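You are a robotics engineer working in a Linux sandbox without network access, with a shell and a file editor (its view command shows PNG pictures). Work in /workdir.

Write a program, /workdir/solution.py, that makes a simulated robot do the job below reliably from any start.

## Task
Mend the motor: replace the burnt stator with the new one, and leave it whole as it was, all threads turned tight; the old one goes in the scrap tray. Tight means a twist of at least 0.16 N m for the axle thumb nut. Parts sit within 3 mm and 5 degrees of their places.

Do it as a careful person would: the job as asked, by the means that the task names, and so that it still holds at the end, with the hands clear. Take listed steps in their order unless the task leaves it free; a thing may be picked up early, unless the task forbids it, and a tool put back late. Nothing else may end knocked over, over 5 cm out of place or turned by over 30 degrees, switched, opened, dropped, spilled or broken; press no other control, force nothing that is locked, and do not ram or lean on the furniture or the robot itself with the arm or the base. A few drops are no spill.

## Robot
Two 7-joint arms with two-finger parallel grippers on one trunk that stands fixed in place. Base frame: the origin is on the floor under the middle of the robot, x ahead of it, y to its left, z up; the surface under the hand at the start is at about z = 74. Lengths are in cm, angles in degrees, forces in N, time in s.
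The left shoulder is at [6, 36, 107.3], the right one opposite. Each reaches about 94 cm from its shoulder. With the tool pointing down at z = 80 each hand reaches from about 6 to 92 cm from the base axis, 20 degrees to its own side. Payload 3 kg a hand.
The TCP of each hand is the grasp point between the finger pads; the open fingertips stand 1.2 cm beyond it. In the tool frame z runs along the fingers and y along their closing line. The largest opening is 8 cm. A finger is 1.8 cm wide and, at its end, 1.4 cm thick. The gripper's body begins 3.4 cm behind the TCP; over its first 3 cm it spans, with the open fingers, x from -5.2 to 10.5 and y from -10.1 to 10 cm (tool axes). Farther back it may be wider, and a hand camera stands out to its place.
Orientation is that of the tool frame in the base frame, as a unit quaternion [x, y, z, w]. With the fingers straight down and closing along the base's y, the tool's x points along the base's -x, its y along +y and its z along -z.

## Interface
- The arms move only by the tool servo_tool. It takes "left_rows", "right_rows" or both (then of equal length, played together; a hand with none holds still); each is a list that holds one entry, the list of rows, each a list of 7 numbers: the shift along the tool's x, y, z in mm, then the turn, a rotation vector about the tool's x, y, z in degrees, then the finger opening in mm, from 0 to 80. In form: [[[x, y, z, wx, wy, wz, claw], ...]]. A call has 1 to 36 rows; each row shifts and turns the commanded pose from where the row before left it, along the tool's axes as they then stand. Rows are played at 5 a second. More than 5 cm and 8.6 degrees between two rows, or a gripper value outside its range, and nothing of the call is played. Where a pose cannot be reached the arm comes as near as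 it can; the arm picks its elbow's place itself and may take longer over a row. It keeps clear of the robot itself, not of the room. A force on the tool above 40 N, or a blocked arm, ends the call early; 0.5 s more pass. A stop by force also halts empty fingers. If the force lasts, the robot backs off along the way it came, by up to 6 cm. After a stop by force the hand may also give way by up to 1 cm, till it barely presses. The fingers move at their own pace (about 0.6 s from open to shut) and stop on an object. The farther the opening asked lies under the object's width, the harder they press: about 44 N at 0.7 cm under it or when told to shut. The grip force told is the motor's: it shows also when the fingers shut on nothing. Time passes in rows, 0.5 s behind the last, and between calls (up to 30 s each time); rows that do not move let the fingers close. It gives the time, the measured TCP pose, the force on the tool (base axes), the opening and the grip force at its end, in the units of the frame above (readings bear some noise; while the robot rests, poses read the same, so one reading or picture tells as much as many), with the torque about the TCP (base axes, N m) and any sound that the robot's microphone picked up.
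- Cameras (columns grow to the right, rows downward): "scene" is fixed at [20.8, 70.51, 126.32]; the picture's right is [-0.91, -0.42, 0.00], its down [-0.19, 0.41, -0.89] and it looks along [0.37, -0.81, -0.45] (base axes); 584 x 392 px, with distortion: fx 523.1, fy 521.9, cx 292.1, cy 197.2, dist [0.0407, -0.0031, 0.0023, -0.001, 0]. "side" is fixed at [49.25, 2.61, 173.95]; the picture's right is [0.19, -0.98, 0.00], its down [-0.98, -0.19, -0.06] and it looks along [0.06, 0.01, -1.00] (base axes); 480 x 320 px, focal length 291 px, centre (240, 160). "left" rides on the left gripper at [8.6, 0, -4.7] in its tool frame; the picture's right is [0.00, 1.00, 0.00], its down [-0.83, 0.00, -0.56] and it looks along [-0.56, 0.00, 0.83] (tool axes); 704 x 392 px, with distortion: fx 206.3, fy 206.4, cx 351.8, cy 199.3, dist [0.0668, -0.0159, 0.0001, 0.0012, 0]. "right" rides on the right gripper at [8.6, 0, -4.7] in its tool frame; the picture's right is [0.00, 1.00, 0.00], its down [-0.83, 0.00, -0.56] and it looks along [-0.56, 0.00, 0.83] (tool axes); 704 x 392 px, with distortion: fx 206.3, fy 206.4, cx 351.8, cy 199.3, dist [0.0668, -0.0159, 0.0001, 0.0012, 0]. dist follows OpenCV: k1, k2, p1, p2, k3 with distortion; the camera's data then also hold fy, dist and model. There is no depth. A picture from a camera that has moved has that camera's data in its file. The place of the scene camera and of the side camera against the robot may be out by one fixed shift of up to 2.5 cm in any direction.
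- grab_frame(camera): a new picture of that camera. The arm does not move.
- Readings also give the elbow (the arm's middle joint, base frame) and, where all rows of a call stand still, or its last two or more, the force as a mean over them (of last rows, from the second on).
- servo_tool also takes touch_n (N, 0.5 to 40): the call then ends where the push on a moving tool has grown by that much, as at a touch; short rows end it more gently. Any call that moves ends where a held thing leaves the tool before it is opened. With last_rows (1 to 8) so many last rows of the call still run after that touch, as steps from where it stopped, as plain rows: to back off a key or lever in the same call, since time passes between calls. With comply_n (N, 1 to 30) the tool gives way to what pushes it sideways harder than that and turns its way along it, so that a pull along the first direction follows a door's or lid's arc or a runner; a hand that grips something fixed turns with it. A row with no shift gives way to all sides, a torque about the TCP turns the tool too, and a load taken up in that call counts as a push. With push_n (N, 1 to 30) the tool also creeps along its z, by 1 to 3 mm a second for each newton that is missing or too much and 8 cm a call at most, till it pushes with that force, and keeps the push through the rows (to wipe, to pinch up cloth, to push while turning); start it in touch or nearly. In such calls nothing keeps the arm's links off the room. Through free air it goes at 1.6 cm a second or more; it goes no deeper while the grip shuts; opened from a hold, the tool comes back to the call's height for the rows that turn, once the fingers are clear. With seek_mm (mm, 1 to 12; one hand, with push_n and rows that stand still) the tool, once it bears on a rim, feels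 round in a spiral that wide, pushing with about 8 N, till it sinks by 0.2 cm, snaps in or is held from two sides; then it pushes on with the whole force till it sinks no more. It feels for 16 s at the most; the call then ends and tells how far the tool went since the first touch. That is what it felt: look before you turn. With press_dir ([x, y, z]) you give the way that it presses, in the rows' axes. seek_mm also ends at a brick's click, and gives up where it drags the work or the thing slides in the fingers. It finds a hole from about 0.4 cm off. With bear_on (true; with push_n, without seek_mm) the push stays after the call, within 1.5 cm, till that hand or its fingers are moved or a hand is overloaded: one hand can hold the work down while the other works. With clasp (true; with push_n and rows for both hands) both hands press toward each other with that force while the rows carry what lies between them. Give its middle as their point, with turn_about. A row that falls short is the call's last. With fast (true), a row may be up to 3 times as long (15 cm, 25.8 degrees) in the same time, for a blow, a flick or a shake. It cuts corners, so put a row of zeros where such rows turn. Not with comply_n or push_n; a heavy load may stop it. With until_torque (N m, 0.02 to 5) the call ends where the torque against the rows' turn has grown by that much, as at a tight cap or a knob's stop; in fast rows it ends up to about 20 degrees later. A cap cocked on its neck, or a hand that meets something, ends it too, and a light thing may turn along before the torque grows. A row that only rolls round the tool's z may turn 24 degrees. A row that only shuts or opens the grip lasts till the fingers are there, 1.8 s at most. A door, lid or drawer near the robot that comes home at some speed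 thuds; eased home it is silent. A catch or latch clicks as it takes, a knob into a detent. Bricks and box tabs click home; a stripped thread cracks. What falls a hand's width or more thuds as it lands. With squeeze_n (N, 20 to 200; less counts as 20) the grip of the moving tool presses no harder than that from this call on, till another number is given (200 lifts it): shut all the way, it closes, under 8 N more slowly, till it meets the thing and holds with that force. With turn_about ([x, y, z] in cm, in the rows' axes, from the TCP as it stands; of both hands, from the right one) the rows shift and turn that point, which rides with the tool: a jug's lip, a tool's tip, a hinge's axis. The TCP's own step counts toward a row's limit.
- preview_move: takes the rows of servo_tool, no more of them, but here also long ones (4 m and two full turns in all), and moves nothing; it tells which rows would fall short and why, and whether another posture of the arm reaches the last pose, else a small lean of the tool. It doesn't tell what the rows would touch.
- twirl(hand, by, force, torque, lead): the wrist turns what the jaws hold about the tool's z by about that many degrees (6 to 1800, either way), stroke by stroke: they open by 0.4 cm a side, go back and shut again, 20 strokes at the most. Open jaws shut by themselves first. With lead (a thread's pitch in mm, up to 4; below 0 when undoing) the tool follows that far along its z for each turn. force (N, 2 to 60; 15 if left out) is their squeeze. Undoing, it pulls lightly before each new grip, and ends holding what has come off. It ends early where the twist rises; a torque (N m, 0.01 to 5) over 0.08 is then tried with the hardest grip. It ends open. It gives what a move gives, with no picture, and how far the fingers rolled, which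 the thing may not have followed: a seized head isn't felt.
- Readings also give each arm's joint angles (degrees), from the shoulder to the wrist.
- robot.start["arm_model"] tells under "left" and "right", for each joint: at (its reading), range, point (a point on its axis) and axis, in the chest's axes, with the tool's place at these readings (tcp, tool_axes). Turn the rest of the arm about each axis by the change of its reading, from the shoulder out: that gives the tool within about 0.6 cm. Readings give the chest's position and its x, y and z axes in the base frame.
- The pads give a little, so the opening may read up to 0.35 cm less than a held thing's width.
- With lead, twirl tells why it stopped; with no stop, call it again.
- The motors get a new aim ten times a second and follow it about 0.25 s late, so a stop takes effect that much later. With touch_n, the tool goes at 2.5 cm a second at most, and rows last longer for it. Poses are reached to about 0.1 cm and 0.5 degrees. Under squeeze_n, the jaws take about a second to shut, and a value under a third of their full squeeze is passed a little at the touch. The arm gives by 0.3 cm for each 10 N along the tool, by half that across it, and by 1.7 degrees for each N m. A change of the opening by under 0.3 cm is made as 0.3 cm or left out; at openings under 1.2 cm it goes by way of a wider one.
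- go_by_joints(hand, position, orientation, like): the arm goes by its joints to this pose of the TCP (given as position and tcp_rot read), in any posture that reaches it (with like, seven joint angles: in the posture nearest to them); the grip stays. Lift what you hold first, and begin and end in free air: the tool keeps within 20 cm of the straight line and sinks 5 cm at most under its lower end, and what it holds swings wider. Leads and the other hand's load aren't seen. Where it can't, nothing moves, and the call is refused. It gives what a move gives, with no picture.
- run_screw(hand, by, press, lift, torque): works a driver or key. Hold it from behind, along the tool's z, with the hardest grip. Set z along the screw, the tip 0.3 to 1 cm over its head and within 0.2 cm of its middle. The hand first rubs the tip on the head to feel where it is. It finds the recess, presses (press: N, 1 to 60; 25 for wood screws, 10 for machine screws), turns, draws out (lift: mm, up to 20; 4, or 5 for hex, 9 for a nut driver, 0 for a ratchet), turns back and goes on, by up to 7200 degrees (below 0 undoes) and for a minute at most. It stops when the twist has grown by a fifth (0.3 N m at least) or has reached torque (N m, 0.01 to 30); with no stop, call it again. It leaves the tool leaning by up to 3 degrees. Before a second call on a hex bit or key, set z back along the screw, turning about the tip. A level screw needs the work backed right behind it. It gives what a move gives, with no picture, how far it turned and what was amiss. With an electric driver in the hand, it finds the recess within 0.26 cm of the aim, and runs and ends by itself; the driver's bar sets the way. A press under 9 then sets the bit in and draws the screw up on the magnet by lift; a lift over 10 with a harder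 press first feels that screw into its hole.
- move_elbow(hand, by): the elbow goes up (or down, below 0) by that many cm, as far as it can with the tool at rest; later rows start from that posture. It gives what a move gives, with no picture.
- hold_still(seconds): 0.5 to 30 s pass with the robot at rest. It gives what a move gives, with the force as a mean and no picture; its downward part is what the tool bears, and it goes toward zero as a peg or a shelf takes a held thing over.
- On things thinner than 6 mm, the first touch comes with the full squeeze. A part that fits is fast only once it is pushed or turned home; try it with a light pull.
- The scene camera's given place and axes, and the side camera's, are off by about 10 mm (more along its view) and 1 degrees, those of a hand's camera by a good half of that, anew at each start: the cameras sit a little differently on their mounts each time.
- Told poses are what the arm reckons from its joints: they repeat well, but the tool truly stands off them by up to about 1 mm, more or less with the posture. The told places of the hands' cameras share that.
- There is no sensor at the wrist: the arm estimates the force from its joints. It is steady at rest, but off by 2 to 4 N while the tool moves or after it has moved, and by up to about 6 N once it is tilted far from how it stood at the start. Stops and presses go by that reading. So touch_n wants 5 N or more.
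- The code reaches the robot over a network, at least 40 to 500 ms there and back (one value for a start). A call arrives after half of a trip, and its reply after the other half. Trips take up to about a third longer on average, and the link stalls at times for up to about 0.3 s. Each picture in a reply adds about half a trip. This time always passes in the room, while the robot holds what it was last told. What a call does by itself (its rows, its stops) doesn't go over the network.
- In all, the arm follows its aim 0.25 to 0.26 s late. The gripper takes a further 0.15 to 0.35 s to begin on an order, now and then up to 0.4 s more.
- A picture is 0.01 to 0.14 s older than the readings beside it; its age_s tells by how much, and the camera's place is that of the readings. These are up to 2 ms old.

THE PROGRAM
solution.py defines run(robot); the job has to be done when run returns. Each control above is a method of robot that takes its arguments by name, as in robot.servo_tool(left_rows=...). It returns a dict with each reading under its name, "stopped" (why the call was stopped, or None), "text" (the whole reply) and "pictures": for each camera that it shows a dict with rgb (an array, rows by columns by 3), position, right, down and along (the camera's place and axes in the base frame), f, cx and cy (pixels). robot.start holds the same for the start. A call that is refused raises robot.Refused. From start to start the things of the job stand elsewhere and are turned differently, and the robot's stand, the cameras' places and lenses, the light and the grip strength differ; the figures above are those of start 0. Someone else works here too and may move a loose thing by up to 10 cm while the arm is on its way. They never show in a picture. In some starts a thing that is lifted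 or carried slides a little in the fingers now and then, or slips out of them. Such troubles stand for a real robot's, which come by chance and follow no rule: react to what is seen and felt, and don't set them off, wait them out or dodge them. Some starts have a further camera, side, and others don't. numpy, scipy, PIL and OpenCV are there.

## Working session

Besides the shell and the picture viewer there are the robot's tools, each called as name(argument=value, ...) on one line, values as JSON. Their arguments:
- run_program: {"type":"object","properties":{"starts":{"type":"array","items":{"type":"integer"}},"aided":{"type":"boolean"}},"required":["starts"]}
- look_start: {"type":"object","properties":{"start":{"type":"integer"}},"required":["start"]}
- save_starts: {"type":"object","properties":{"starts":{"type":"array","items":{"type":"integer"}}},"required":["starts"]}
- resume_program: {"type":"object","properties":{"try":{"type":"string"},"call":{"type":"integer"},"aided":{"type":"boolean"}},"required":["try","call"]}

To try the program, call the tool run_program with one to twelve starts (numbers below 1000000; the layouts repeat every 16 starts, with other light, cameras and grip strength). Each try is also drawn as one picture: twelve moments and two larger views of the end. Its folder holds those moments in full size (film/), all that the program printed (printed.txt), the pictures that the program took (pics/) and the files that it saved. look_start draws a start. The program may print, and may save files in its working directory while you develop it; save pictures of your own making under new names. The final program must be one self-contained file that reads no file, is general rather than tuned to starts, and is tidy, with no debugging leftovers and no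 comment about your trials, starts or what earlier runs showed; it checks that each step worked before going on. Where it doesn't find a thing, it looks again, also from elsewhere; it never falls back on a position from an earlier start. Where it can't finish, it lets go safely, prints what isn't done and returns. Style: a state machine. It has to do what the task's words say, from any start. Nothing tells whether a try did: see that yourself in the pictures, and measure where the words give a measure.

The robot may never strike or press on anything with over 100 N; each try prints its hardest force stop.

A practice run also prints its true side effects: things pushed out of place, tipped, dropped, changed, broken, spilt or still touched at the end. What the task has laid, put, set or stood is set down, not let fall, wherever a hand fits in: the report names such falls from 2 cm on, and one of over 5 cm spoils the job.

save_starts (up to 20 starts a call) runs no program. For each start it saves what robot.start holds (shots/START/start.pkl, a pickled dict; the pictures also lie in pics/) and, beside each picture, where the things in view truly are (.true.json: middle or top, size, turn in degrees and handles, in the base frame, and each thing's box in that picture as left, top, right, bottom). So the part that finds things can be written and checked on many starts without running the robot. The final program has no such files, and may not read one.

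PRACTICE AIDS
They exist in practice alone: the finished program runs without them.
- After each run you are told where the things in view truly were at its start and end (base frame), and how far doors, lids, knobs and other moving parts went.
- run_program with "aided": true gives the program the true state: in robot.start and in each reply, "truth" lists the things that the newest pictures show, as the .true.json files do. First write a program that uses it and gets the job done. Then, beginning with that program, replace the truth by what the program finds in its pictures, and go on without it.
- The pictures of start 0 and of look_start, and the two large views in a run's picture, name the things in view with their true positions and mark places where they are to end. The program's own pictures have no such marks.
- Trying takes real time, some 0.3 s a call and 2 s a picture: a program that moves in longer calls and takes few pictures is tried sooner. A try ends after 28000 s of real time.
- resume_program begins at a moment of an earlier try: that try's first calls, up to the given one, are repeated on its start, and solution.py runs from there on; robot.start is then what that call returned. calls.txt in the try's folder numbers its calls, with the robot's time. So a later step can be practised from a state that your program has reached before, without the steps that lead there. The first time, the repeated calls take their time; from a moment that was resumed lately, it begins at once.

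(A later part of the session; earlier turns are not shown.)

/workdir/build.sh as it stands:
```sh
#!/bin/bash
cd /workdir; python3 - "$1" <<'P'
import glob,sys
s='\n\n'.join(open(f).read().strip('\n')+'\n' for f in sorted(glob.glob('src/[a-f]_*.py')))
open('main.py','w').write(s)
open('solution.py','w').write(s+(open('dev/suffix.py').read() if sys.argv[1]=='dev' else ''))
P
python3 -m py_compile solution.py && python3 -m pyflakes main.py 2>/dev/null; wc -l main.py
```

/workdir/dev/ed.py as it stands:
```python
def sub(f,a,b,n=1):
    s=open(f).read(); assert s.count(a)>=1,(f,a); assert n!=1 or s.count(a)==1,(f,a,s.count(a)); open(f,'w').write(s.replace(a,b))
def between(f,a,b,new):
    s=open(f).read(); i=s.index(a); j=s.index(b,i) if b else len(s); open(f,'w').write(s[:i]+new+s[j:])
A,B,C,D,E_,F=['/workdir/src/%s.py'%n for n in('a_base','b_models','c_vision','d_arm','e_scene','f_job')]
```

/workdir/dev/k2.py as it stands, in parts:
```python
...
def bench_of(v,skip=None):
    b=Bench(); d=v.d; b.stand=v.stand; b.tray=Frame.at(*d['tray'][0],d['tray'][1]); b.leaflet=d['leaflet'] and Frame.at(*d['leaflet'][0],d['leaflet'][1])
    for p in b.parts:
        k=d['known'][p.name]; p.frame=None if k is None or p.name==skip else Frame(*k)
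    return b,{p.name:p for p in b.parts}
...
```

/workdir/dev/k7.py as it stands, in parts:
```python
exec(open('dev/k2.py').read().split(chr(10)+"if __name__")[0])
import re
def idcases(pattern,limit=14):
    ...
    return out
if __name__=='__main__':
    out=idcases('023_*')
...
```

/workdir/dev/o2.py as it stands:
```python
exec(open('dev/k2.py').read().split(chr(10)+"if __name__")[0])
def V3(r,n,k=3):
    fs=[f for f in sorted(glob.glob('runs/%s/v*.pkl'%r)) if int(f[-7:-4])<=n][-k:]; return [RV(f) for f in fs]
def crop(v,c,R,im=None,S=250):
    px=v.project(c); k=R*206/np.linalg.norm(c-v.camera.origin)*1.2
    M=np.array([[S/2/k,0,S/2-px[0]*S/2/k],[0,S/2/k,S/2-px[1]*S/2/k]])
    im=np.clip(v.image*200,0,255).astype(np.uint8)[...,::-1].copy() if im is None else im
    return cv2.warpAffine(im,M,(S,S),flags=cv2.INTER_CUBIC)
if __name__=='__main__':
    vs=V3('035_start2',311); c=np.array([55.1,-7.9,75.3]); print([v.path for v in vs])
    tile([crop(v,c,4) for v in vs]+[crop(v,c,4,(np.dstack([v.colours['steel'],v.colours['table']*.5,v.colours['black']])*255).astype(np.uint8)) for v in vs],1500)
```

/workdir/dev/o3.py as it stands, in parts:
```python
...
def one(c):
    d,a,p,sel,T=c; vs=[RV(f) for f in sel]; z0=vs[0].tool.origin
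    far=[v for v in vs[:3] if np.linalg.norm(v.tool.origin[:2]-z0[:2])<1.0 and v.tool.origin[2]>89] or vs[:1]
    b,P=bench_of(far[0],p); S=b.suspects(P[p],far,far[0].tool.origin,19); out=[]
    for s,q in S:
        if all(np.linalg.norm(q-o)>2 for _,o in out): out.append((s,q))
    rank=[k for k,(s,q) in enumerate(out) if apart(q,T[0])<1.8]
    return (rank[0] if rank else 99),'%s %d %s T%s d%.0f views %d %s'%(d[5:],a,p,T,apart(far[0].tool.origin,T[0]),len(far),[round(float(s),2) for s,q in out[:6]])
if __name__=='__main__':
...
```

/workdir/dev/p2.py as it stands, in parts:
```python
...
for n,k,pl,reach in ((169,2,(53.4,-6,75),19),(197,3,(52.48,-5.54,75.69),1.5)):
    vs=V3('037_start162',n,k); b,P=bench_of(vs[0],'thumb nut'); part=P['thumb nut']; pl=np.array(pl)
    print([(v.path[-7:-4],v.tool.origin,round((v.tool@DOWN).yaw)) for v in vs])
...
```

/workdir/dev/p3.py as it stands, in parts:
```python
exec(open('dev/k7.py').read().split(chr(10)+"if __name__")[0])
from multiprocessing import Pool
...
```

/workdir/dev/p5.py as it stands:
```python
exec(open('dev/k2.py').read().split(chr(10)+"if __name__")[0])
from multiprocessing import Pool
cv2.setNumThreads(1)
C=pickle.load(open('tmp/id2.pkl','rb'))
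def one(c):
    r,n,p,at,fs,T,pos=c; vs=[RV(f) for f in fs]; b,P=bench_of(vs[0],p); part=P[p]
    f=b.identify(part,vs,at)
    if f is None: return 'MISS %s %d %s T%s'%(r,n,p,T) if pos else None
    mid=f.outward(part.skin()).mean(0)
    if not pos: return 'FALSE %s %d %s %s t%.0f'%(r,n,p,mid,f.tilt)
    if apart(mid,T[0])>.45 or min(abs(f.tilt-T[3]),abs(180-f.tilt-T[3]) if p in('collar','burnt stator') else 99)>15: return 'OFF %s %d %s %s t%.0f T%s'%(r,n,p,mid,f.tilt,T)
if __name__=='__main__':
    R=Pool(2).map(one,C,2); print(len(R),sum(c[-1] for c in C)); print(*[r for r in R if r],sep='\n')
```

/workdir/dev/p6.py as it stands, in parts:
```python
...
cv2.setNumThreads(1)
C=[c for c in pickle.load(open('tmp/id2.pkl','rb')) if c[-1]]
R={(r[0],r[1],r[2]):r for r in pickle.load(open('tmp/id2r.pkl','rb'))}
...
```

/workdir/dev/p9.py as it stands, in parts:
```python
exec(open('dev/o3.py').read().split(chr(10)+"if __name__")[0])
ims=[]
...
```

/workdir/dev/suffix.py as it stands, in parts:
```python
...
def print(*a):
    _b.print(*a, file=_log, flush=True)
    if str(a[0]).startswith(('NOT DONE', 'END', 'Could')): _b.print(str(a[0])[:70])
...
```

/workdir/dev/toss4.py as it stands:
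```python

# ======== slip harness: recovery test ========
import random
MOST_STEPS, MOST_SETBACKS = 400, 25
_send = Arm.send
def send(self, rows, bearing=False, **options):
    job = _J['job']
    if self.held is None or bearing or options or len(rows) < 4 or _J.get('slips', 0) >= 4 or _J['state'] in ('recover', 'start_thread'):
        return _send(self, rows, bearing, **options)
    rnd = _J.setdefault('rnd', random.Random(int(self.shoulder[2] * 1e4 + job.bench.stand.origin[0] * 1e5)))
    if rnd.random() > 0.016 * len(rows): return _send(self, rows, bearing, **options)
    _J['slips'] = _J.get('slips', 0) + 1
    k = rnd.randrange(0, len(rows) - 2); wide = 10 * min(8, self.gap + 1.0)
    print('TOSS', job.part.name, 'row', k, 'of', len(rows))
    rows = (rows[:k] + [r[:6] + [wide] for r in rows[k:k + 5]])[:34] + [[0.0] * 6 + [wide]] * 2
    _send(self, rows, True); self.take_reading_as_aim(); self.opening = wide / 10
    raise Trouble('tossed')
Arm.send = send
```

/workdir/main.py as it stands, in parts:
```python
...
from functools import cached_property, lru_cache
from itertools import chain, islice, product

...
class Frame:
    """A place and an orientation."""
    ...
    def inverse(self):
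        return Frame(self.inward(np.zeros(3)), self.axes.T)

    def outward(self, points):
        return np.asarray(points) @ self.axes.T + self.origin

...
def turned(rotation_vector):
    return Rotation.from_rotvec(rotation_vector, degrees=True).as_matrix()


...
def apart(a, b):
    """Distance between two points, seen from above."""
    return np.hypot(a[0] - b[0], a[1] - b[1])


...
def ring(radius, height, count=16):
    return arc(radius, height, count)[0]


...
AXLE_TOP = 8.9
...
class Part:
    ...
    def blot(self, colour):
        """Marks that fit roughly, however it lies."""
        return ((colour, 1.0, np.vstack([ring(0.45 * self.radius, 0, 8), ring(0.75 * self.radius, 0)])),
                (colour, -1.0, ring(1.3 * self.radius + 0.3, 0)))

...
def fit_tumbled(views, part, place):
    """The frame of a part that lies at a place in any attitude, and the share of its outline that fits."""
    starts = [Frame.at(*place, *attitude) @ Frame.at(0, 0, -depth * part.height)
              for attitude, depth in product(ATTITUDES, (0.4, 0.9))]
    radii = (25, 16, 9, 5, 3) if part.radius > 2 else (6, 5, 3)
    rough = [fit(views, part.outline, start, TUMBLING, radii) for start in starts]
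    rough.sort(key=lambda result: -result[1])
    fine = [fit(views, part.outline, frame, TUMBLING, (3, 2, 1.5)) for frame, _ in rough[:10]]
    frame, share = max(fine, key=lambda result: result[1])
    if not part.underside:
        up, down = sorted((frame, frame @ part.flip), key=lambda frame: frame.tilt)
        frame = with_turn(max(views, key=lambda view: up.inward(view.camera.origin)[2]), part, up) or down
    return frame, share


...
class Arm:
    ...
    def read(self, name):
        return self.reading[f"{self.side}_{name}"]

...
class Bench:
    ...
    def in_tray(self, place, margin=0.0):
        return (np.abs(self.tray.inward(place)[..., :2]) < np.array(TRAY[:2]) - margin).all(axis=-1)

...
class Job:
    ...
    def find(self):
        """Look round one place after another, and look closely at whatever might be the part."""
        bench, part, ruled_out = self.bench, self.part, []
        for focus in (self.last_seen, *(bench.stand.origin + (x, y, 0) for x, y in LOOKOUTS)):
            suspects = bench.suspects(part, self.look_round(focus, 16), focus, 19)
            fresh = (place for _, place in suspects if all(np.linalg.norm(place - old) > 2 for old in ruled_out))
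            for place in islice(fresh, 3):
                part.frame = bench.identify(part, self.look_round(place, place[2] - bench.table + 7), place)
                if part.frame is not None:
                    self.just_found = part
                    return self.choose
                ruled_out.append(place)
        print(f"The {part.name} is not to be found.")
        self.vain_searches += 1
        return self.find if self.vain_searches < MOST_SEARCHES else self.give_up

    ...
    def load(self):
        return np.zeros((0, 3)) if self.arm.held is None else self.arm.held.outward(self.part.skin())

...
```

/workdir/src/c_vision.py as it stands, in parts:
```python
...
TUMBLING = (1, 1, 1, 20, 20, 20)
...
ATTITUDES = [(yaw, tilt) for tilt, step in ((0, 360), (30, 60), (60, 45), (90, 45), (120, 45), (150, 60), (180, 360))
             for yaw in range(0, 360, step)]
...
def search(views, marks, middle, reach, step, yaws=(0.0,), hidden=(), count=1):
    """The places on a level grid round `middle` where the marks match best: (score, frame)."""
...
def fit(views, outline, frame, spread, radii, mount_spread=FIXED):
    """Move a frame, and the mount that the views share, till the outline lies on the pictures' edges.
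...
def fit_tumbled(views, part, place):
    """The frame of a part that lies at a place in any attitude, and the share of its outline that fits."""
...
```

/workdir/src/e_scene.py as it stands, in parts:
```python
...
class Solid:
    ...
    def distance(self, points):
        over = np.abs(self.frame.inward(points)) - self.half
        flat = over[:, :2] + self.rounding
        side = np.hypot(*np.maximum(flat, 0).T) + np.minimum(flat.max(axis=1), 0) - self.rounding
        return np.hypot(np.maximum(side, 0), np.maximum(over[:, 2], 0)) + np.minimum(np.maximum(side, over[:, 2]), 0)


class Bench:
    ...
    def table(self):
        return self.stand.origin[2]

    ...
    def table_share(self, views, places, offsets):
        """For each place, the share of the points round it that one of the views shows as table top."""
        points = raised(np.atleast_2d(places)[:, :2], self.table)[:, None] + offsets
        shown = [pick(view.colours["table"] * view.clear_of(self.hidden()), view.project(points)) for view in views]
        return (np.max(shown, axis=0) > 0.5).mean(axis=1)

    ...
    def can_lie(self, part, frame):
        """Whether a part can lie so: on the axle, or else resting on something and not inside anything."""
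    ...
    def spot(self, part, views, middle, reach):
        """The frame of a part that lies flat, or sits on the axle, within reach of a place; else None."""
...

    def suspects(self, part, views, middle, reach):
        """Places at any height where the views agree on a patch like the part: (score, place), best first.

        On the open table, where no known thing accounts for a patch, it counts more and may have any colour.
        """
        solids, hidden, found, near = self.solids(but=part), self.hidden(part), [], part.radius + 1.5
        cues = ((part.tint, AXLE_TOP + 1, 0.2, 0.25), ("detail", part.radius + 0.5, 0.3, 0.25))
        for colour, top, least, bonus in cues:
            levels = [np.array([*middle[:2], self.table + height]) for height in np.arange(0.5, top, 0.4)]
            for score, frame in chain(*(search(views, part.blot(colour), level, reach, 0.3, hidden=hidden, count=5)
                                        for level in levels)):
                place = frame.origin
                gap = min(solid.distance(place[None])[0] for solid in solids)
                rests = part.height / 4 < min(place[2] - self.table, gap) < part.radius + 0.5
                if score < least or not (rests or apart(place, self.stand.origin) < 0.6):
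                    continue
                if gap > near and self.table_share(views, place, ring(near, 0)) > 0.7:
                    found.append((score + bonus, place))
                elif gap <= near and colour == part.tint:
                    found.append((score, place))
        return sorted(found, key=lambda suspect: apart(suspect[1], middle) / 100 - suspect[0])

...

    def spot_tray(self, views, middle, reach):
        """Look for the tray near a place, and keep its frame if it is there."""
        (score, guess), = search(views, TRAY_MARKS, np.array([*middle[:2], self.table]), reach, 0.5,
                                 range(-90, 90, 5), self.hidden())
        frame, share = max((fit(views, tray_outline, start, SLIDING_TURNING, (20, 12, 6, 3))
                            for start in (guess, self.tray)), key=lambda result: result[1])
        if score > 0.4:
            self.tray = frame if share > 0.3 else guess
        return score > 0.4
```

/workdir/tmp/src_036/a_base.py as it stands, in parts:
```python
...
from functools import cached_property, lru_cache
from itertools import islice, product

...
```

View /workdir/tmp/a.png

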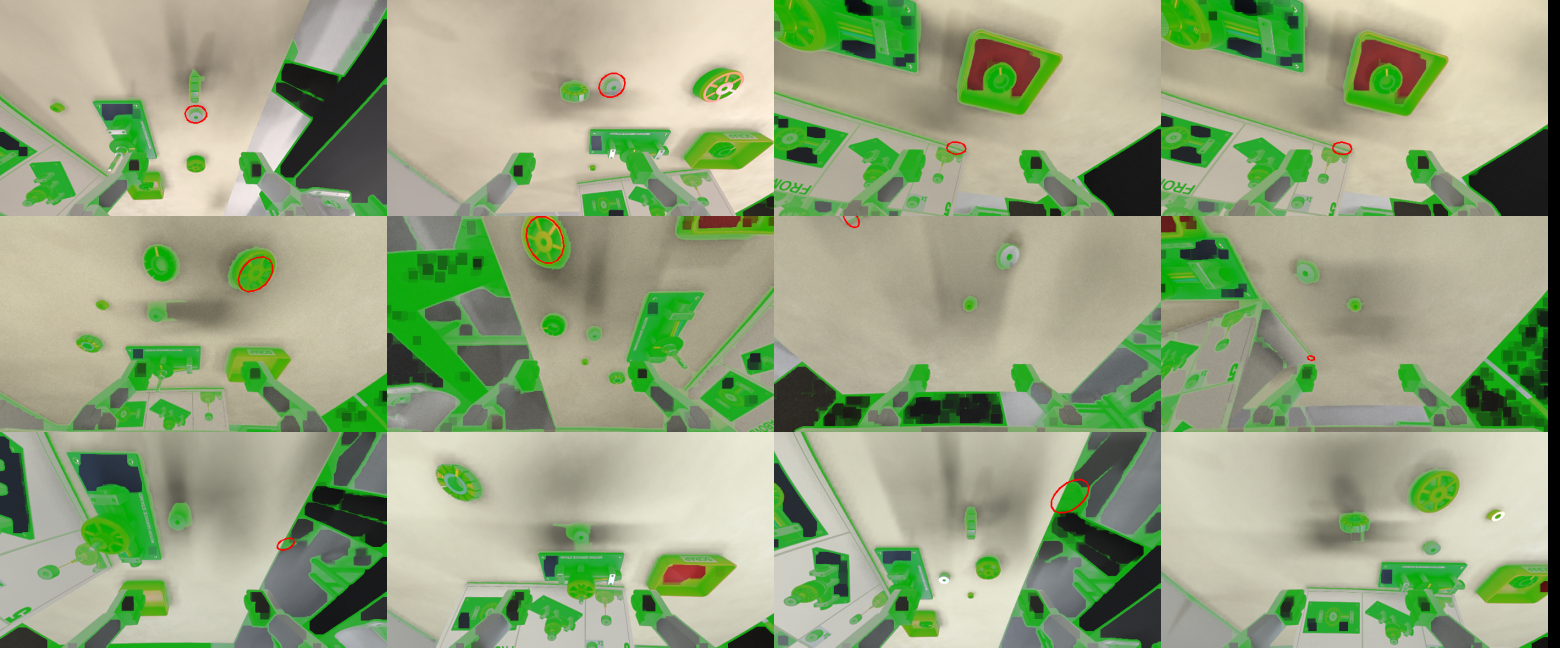

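```bash
cd /workdir; python3 - <<'P'
exec(open('dev/ed.py').read())
between(E_, '    def suspects(', '    def spot_tray(', '''    def patches(self, part, views, colour, middle, reach):
        """Places at any height where the views agree on a patch of the part's size: (score, place, in the open).

        A patch is in the open where no known thing is near enough to account for it.
        """
        solids, hidden, near = self.solids(but=part), self.hidden(part), part.radius + 1.5
        for height in np.arange(0.5, part.radius + 0.5 if colour == "detail" else AXLE_TOP + 1, 0.4):
            level = np.array([*middle[:2], self.table + height])
            for score, frame in search(views, part.blot(colour), level, reach, 0.3, hidden=hidden, count=5):
                place = frame.origin
                gap = min(solid.distance(place[None])[0] for solid in solids)
                rests = part.height / 4 < min(height, gap) < part.radius + 0.5 or apart(place, self.stand.origin) < 0.6
                if score > 0.15 and rests and (self.table_share(views, place, ring(near, 0)) > 0.7 if gap > near
                                               else colour != "detail"):
                    yield score, place, gap > near

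    def suspects(self, part, views, middle, reach):
        """The places where the part may be, best first. In the open a patch counts more and may have any colour."""
        found = [(score + bonus * in_the_open - apart(place, middle) / 100, place)
                 for colour, bonus in ((part.tint, 0.25), ("detail", 0.05))
                 for score, place, in_the_open in self.patches(part, views, colour, middle, reach) if score > 0.2]
        return [place for _, place in sorted(found, key=lambda suspect: -suspect[0])]

    def identify(self, part, views, place):
        """From close views of a place, the frame of the part, however it lies there; None if it is not there.

        An outline that fits very well makes up for a faint colour, and steel may mirror the table.
        """
        square = self.spot(part, views, place, 2)
        colours = (part.tint, "detail") if part.tint == "steel" else (part.tint,)
        tint, middle, _ = max((patch for colour in colours for patch in self.patches(part, views, colour, place, 1.5)
                               if abs(patch[1][2] - place[2]) < 2), key=lambda patch: patch[0], default=(0, None, None))
        if tint < part.least_tint - 0.1:
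            return square
        frame, share = fit_tumbled(views, part, middle)
        spare = share - max(part.least_share, 0.45)
        if spare < 0 or tint + spare / 2 < part.least_tint or not self.can_lie(part, frame):
            return square
        if square is None:
            return frame
        differs = frame.tilt > 10 or abs(frame.origin[2] - square.origin[2]) > 0.35
        return frame if differs and share > 0.65 else square

''')
sub(A,'from itertools import chain, islice, product','from itertools import islice, product')
sub(F,'fresh = (place for _, place in suspects if','fresh = (place for place in suspects if')
P
cat > dev/q1.py <<'P'
exec(open('dev/k7.py').read().split(chr(10)+"if __name__")[0])
from multiprocessing import Pool
cv2.setNumThreads(1)
def core(views,part,place):
    starts=[Frame.at(*place,*a)@Frame.at(0,0,-d*part.height) for a,d in product(ATTITUDES,(.4,.9))]
    radii=(25,16,9,5,3) if part.radius>2 else (6,5,3)
    rough=[fit(views,part.outline,s,TUMBLING,radii) for s in starts]; rough.sort(key=lambda r:-r[1])
    return rough
def fine(views,part,fs,radii): return max((fit(views,part.outline,f,TUMBLING,radii) for f in fs),key=lambda r:r[1])
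def one(c):
    r,n,p,at,fs,T,pos=c; vs=[RV(f) for f in fs]; b,P=bench_of(vs[0],p); part=P[p]
    S=sorted([x for col in ((part.tint,'detail') if p=='thumb nut' else (part.tint,)) for x in b.patches(part,vs,col,at,1.5) if abs(x[1][2]-at[2])<2],key=lambda x:-x[0])
    if not S: return []
    out=[]; starts=[S[0][1]]+[x[1] for x in S if .55<np.linalg.norm(x[1]-S[0][1])][:1]
    for q in starts:
        R=core(vs,part,q); a=fine(vs,part,[f for f,_ in R[:10]],(3,2,1.5))
        b2=fine(vs,part,[f for f,_ in R[:10]],(6,4,3,2,1.5))
        c2=a
        mid=Frame.at(0,0,part.height/2)
        for _ in range(2):
            c2=max(c2,fine(vs,part,[c2[0]@mid@Frame((0,0,0),turned(w))@mid.inverse() for w in ring(15,0,6)],(6,4,3,2,1.5)),key=lambda r:r[1])
        ok=lambda x:(round(x[1],2), bool(apart(x[0].outward(mid.origin),T[0])<.35 and min(abs(x[0].tilt-T[3]),abs(180-x[0].tilt-T[3]))<10))
        out.append((p,r,n,T[3],q is starts[0],ok(a),ok(b2),ok(c2)))
    return out
if __name__=='__main__':
    C=pickle.load(open('tmp/id2.pkl','rb'))+idcases('037_*',25); pickle.dump(C,open('tmp/id3.pkl','wb'))
    C=[c for c in C if c[-1] and (4<c[5][3]<176)]; print(len(C),flush=True)
    R=[x for o in Pool(2).map(one,C,1) for x in o]; pickle.dump(R,open('tmp/q1.pkl','wb'))
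    for p,part in PARTS.items():
        rs=[r for r in R if r[0]==p]; th=max(.45,part.least_share)
        print(p,len(rs),[sum(r[k][1] and r[k][0]>=th for r in rs) for k in (5,6,7)],'wrong accepted',[sum(not r[k][1] and r[k][0]>=th for r in rs) for k in (5,6,7)])
    for r in R:
        if not all(r[k][1] and r[k][0]>=max(.45,PARTS[r[0]].least_share) for k in (5,6,7)): print(r)
P
time OMP_NUM_THREADS=1 timeout 570 python3 dev/q1.py | sed 's/np.float64//g'
```

```text
68
burnt stator 28 [np.int64(18), np.int64(20), np.int64(19)] wrong accepted [np.int64(10), np.int64(8), np.int64(9)]
new stator 19 [np.int64(19), np.int64(19), np.int64(19)] wrong accepted [0, 0, 0]
bell 46 [np.int64(45), np.int64(45), np.int64(45)] wrong accepted [np.int64(0), np.int64(0), np.int64(0)]
collar 6 [np.int64(4), np.int64(5), np.int64(5)] wrong accepted [np.int64(0), np.int64(0), np.int64(0)]
thumb nut 36 [np.int64(27), np.int64(27), np.int64(28)] wrong accepted [np.int64(0), np.int64(0), np.int64(0)]
('thumb nut', '023_start16', 130, 90, False, ((0.62), False), ((0.63), False), ((0.62), False))
('bell', '023_start19', 667, 90, False, ((0.28), False), ((0.28), False), ((0.33), False))
('collar', '023_start30', 256, 90, False, ((0.53), True), ((0.95), True), ((0.98), True))
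('thumb nut', '023_start30', 668, 90, True, ((0.58), False), ((0.55), False), ((0.79), True))
('thumb nut', '023_start30', 668, 90, False, ((0.56), True), ((0.56), True), ((0.56), True))
('burnt stator', '023_start34', 1090, 29, True, ((0.47), False), ((0.46), False), ((0.51), False))
('burnt stator', '023_start34', 1090, 29, False, ((0.5), False), ((0.51), False), ((0.53), False))
('burnt stator', '023_start34', 1097, 29, True, ((0.5), False), ((0.5), False), ((0.53), False))
('burnt stator', '023_start34', 1097, 29, False, ((0.53), False), ((0.51), False), ((0.53), False))
('thumb nut', '022_16', 0, 90, False, ((0.54), False), ((0.56), False), ((0.54), False))
('collar', '022_16', 0, 146, False, ((0.5), False), ((0.51), False), ((0.5), False))
('burnt stator', '035_start12', 147, 21, False, ((0.54), False), ((0.58), False), ((0.58), False))
('thumb nut', '036_start160', 122, 66, True, ((0.45), False), ((0.46), False), ((0.46), False))
('thumb nut', '036_start160', 122, 66, False, ((0.48), False), ((0.49), False), ((0.52), False))
('thumb nut', '036_start160', 250, 66, True, ((0.56), False), ((0.6), False), ((0.59), False))
('thumb nut', '036_start160', 250, 66, False, ((0.57), False), ((0.58), False), ((0.57), False))
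('thumb nut', '037_start162', 197, 90, True, ((0.57), False), ((0.58), False), ((0.57), False))
('burnt stator', '037_start164', 171, 21, True, ((0.6), False), ((0.59), False), ((0.6), False))
('burnt stator', '037_start165', 170, 5, True, ((0.51), False), ((0.49), False), ((0.51), False))
('burnt stator', '037_start165', 170, 5, False, ((0.53), False), ((0.54), True), ((0.53), False))
('burnt stator', '037_start167', 151, 15, True, ((0.56), False), ((0.6), True), ((0.59), True))
('burnt stator', '037_start167', 151, 15, False, ((0.56), False), ((0.55), False), ((0.6), False))
real	4m47.754s
user	9m22.783s
sys	0m2.519s
```

```bash
cd /workdir; cat > dev/q2.py <<'P'
exec(open('dev/q1.py').read().split(chr(10)+"def one")[0])
SCH=((6,5,3),(10,7,5,3),(14,10,7,5,3))
def one(c):
    r,n,p,at,fs,T,pos=c; vs=[RV(f) for f in fs]; b,P=bench_of(vs[0],p); part=P[p]
    S=sorted([x for col in ((part.tint,'detail') if p=='thumb nut' else (part.tint,)) for x in b.patches(part,vs,col,at,1.5) if abs(x[1][2]-at[2])<2],key=lambda x:-x[0])
    if not S: return []
    out=[]; starts=[S[0][1]]+[x[1] for x in S if .55<np.linalg.norm(x[1]-S[0][1])][:1]; mid=np.array([0,0,part.height/2])
    for q in starts:
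        res=[]
        for radii in SCH:
            R=sorted((fit(vs,part.outline,Frame.at(*q,*a)@Frame.at(0,0,-d*part.height),TUMBLING,radii) for a,d in product(ATTITUDES,(.4,.9))),key=lambda r:-r[1])
            x=fine(vs,part,[f for f,_ in R[:10]],(3,2,1.5))
            res.append((round(float(x[1]),2), bool(apart(x[0].outward(mid),T[0])<.35 and min(abs(x[0].tilt-T[3]),abs(180-x[0].tilt-T[3]))<10)))
        out.append((p,r,n,T[3],q is starts[0],*res,round(apart(q,T[0]),1)))
    return out
if __name__=='__main__':
    C=[c for c in pickle.load(open('tmp/id3.pkl','rb')) if c[-1] and (4<c[5][3]<176) and c[2] in('collar','thumb nut') and apart(c[3],c[5][0])<2]
    R=[x for o in Pool(2).map(one,C,1) for x in o]
    for r in R: print(*r)
P
time OMP_NUM_THREADS=1 timeout 570 python3 dev/q2.py | sed 's/np.float64//g'
```

```text
thumb nut 023_start16 130 90 True (0.77, True) (0.76, True) (0.76, True) 0.1
thumb nut 023_start16 130 90 False (0.62, False) (0.65, True) (0.76, True) 0.3
collar 023_start30 256 90 True (0.98, True) (0.98, True) (0.98, True) 0.1
collar 023_start30 256 90 False (0.53, True) (0.98, True) (0.97, True) 0.8
thumb nut 023_start30 668 90 True (0.58, False) (0.79, True) (0.82, True) 0.4
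thumb nut 023_start30 668 90 False (0.56, True) (0.83, True) (0.76, True) 0.2
thumb nut 023_start34 103 24 True (0.73, True) (0.74, True) (0.73, True) 0.3
thumb nut 023_start34 103 24 False (0.75, True) (0.74, True) (0.73, True) 0.3
thumb nut 023_start34 928 90 True (0.87, True) (0.88, True) (0.88, True) 0.3
thumb nut 023_start34 928 90 False (0.85, True) (0.88, True) (0.87, True) 0.3
thumb nut 022_16 0 90 True (0.7, True) (0.71, True) (0.72, True) 0.1
thumb nut 022_16 0 90 False (0.54, False) (0.77, True) (0.74, True) 0.7
collar 022_16 0 146 True (0.68, True) (0.7, True) (0.68, True) 0.1
collar 022_16 0 146 False (0.5, False) (0.49, False) (0.68, True) 0.3
thumb nut 022_19 0 40 True (0.93, True) (0.92, True) (0.93, True) 0.2
thumb nut 022_19 0 40 False (0.92, True) (0.93, True) (0.92, True) 0.5
thumb nut 022_31 0 30 True (0.71, True) (0.7, True) (0.69, True) 0.2
thumb nut 022_31 0 30 False (0.69, True) (0.7, True) (0.69, True) 0.5
thumb nut 022_34 0 90 True (0.73, True) (0.73, True) (0.74, True) 0.3
thumb nut 022_34 0 90 False (0.65, True) (0.72, True) (0.73, True) 0.2
collar 022_34 0 112 True (0.79, True) (0.79, True) (0.79, True) 0.1
collar 022_34 0 112 False (0.78, True) (0.79, True) (0.8, True) 0.8
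thumb nut 022_36 0 154 True (0.77, True) (0.78, True) (0.79, True) 0.2
thumb nut 022_36 0 154 False (0.77, True) (0.78, True) (0.79, True) 0.2
thumb nut 035_start2 291 161 True (0.69, True) (0.67, True) (0.69, True) 0.2
thumb nut 035_start2 291 161 False (0.7, True) (0.7, True) (0.69, True) 0.3
thumb nut 036_start160 105 66 True (0.89, True) (0.9, True) (0.91, True) 0.7
thumb nut 036_start160 105 66 False (0.89, True) (0.9, True) (0.9, True) 0.3
thumb nut 036_start160 255 66 True (0.8, True) (0.79, True) (0.8, True) 0.5
thumb nut 036_start160 255 66 False (0.79, True) (0.84, True) (0.79, True) 0.1
thumb nut 036_start160 472 66 True (0.83, True) (0.84, True) (0.85, True) 0.5
thumb nut 036_start160 472 66 False (0.84, True) (0.84, True) (0.84, True) 0.5
thumb nut 036_start2 96 20 True (0.79, True) (0.78, True) (0.78, True) 0.5
thumb nut 036_start2 96 20 False (0.78, True) (0.79, True) (0.78, True) 0.4
thumb nut 037_start162 105 159 True (0.78, True) (0.8, True) (0.8, True) 0.1
thumb nut 037_start162 105 159 False (0.78, True) (0.78, True) (0.79, True) 0.4
thumb nut 037_start162 197 90 True (0.57, False) (0.83, True) (0.84, True) 0.7
thumb nut 037_start162 197 90 False (0.83, True) (0.83, True) (0.84, True) 0.3
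real	2m9.558s
user	4m10.352s
sys	0m0.670s
```

```bash
cd /workdir; python3 - <<'P'
exec(open('dev/ed.py').read())
sub(C,'(25, 16, 9, 5, 3) if part.radius > 2 else (6, 5, 3)','(25, 16, 9, 5, 3) if part.radius > 2 else (14, 10, 7, 5, 3)')
s=open('dev/o3.py').read()
s=s.replace("for s,q in S:","for s,q in enumerate(S):").replace("[round(float(s),2) for s,q in out[:6]]","[np.round(q).tolist() for s,q in out[:2]]")
open('dev/o3.py','w').write(s)
P
./build.sh dev; awk 'length>120' main.py; OMP_NUM_THREADS=1 python3 dev/o3.py '028_*' '035_*' '036_*' '037_*' | cut -c1-170; sed -i 's/id2.pkl/id3.pkl/' dev/p5.py; (time OMP_NUM_THREADS=1 python3 dev/p5.py) > tmp/p5.txt 2>&1; cut -c1-170 tmp/p5.txt
```

```text
1680 main.py
183 [158   4   0   0   0  21]
99 028_start121 175 bell T([38.1, -22.1], 74.0, -79.0, 0) d9 views 3 [[45.0, -29.0, 75.0], [45.0, -28.0, 77.0]]
99 028_start121 360 burnt stator T([52.4, 12.9], 74.4, -62.0, 0) d5 views 2 [[50.0, -7.0, 83.0], [56.0, 9.0, 77.0]]
99 028_start121 374 burnt stator T([52.4, 12.9], 74.4, -62.0, 0) d5 views 2 [[56.0, 9.0, 77.0], [71.0, 9.0, 77.0]]
99 028_start121 387 burnt stator T([52.4, 12.9], 74.4, -62.0, 0) d5 views 2 [[56.0, 9.0, 77.0], [56.0, 18.0, 76.0]]
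99 028_start121 400 burnt stator T([52.4, 12.9], 74.4, -62.0, 0) d5 views 2 [[56.0, 9.0, 77.0], [56.0, 18.0, 76.0]]
99 028_start121 413 burnt stator T([52.4, 12.9], 74.4, -62.0, 0) d5 views 2 [[56.0, 9.0, 77.0], [56.0, 18.0, 76.0]]
99 028_start121 426 burnt stator T([52.4, 12.9], 74.4, -62.0, 0) d5 views 2 [[56.0, 9.0, 77.0], [71.0, 9.0, 77.0]]
99 028_start121 439 burnt stator T([52.4, 12.9], 74.4, -62.0, 0) d5 views 2 [[56.0, 9.0, 77.0], [56.0, 18.0, 77.0]]
99 028_start121 452 burnt stator T([52.4, 12.9], 74.4, -62.0, 0) d5 views 2 [[55.0, 17.0, 77.0], [56.0, 9.0, 77.0]]
99 028_start121 465 burnt stator T([52.4, 12.9], 74.4, -62.0, 0) d5 views 2 [[56.0, 9.0, 77.0], [56.0, 18.0, 76.0]]
99 028_start121 478 burnt stator T([52.4, 12.9], 74.4, -62.0, 0) d5 views 2 [[56.0, 9.0, 77.0], [55.0, 18.0, 76.0]]
99 028_start121 491 burnt stator T([52.4, 12.9], 74.4, -62.0, 0) d5 views 2 [[56.0, 9.0, 77.0], [55.0, 17.0, 78.0]]
99 028_start121 504 burnt stator T([52.4, 12.9], 74.4, -62.0, 0) d5 views 2 [[56.0, 9.0, 77.0], [55.0, 17.0, 78.0]]
99 028_start121 517 burnt stator T([52.4, 12.9], 74.4, -62.0, 0) d5 views 2 [[56.0, 9.0, 77.0], [55.0, 17.0, 77.0]]
1 035_start2 174 new stator T([52.7, -15.8], 74.0, -134.0, 0) d17 views 2 [[54.0, -17.0, 76.0], [52.0, -16.0, 75.0]]
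1 035_start9 151 burnt stator T([51.8, 10.2], 74.4, -63.0, 0) d3 views 2 [[55.0, 17.0, 77.0], [51.0, 10.0, 76.0]]
99 036_start1 387 collar T([42.5, -2.9], 74.0, -112.0, 0) d6 views 2 [[49.0, -4.0, 75.0]]
99 036_start158 157 burnt stator T([67.0, 8.4], 74.0, -90.0, 0) d6 views 2 [[67.0, -1.0, 75.0], [74.0, -8.0, 76.0]]
1 036_start160 89 thumb nut T([64.4, -2.6], 80.2, 161.0, 66) d4 views 2 [[65.0, 6.0, 79.0], [64.0, -3.0, 82.0]]
99 036_start160 230 thumb nut T([64.4, -2.6], 80.2, 161.0, 66) d46 views 1 [[28.0, 21.0, 75.0], [27.0, 40.0, 75.0]]
99 036_start160 416 thumb nut T([64.4, -2.6], 80.2, 161.0, 66) d50 views 1 [[17.0, 22.0, 75.0], [17.0, 20.0, 76.0]]
99 036_start160 427 thumb nut T([64.4, -2.6], 80.2, 161.0, 66) d55 views 1 [[31.0, 48.0, 75.0], [29.0, 43.0, 75.0]]
99 036_start160 435 thumb nut T([64.4, -2.6], 80.2, 161.0, 66) d48 views 1 [[30.0, 39.0, 76.0]]
1 037_start160 206 new stator T([46.8, -0.5], 74.0, -157.0, 0) d15 views 2 [[50.0, -8.0, 75.0], [46.0, -0.0, 75.0]]
99 037_start171 205 burnt stator T([75.9, 16.7], 74.4, -59.0, 0) d2 views 3 [[81.0, 22.0, 76.0], [80.0, 22.0, 78.0]]
Still running in the background as job /tmp/bash_jobs.1000/ea5481467502 (pid 10593).
```

```bash
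cd /workdir; python3 - <<'P'
exec(open('dev/ed.py').read())
sub(E_,'''                if score > 0.15 and rests and (self.table_share(views, place, ring(near, 0)) > 0.7 if gap > near
                                               else colour != "detail"):
                    yield score, place, gap > near
''','''                if score < 0.15 or not rests or colour == "detail" and gap <= near:
                    continue
                if gap <= near or self.in_tray(place) or self.table_share(views, place, ring(near, 0)) > 0.7:
                    yield score, place, gap > near
''')
P
./build.sh dev; awk 'length>120' main.py; OMP_NUM_THREADS=1 python3 dev/o3.py '028_*' '035_*' '036_*' '037_*' | cut -c1-170; cat tmp/p5.txt | cut -c1-170
```

```text
1681 main.py
183 [172   4   0   0   0   7]
99 028_start121 175 bell T([38.1, -22.1], 74.0, -79.0, 0) d9 views 3 [[45.0, -29.0, 75.0], [45.0, -28.0, 77.0]]
1 035_start2 174 new stator T([52.7, -15.8], 74.0, -134.0, 0) d17 views 2 [[54.0, -17.0, 76.0], [52.0, -16.0, 75.0]]
1 035_start9 151 burnt stator T([51.8, 10.2], 74.4, -63.0, 0) d3 views 2 [[55.0, 17.0, 77.0], [51.0, 10.0, 76.0]]
99 036_start1 387 collar T([42.5, -2.9], 74.0, -112.0, 0) d6 views 2 [[49.0, -4.0, 75.0]]
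99 036_start158 157 burnt stator T([67.0, 8.4], 74.0, -90.0, 0) d6 views 2 [[67.0, -1.0, 75.0], [74.0, -8.0, 76.0]]
1 036_start160 89 thumb nut T([64.4, -2.6], 80.2, 161.0, 66) d4 views 2 [[65.0, 6.0, 79.0], [64.0, -3.0, 82.0]]
99 036_start160 230 thumb nut T([64.4, -2.6], 80.2, 161.0, 66) d46 views 1 [[28.0, 21.0, 75.0], [27.0, 40.0, 75.0]]
99 036_start160 416 thumb nut T([64.4, -2.6], 80.2, 161.0, 66) d50 views 1 [[17.0, 22.0, 75.0], [17.0, 20.0, 76.0]]
99 036_start160 427 thumb nut T([64.4, -2.6], 80.2, 161.0, 66) d55 views 1 [[31.0, 48.0, 75.0], [29.0, 43.0, 75.0]]
99 036_start160 435 thumb nut T([64.4, -2.6], 80.2, 161.0, 66) d48 views 1 [[30.0, 39.0, 76.0]]
1 037_start160 206 new stator T([46.8, -0.5], 74.0, -157.0, 0) d15 views 2 [[50.0, -8.0, 75.0], [46.0, -0.0, 75.0]]
```

```bash
cd /workdir; cut -c1-170 tmp/p5.txt
```

```text
439 279
MISS 036_start1 150 burnt stator T([70.6, -0.8], 77.7, -84.0, 4)
OFF 036_start1 170 burnt stator [70.57 -1.2  79.32] t22 T([70.6, -0.8], 77.7, -84.0, 4)
MISS 036_start160 122 thumb nut T([64.4, -2.6], 80.2, 161.0, 66)
MISS 036_start160 250 thumb nut T([64.4, -2.6], 80.2, 161.0, 66)
OFF 037_start164 171 burnt stator [ 65.45 -11.02  80.22] t0 T([65.6, -11.2], 78.6, -93.0, 21)
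OFF 037_start165 170 burnt stator [69.81  4.36 79.75] t22 T([69.9, 4.7], 77.7, -81.0, 5)

real	11m9.437s
user	20m16.836s
sys	0m12.926s
```

```bash
cd /workdir; cp -r src tmp/src_038; ./build.sh dev; cat dev/toss4.py >> solution.py; python3 -m py_compile solution.py
```

```text
1681 main.py
```

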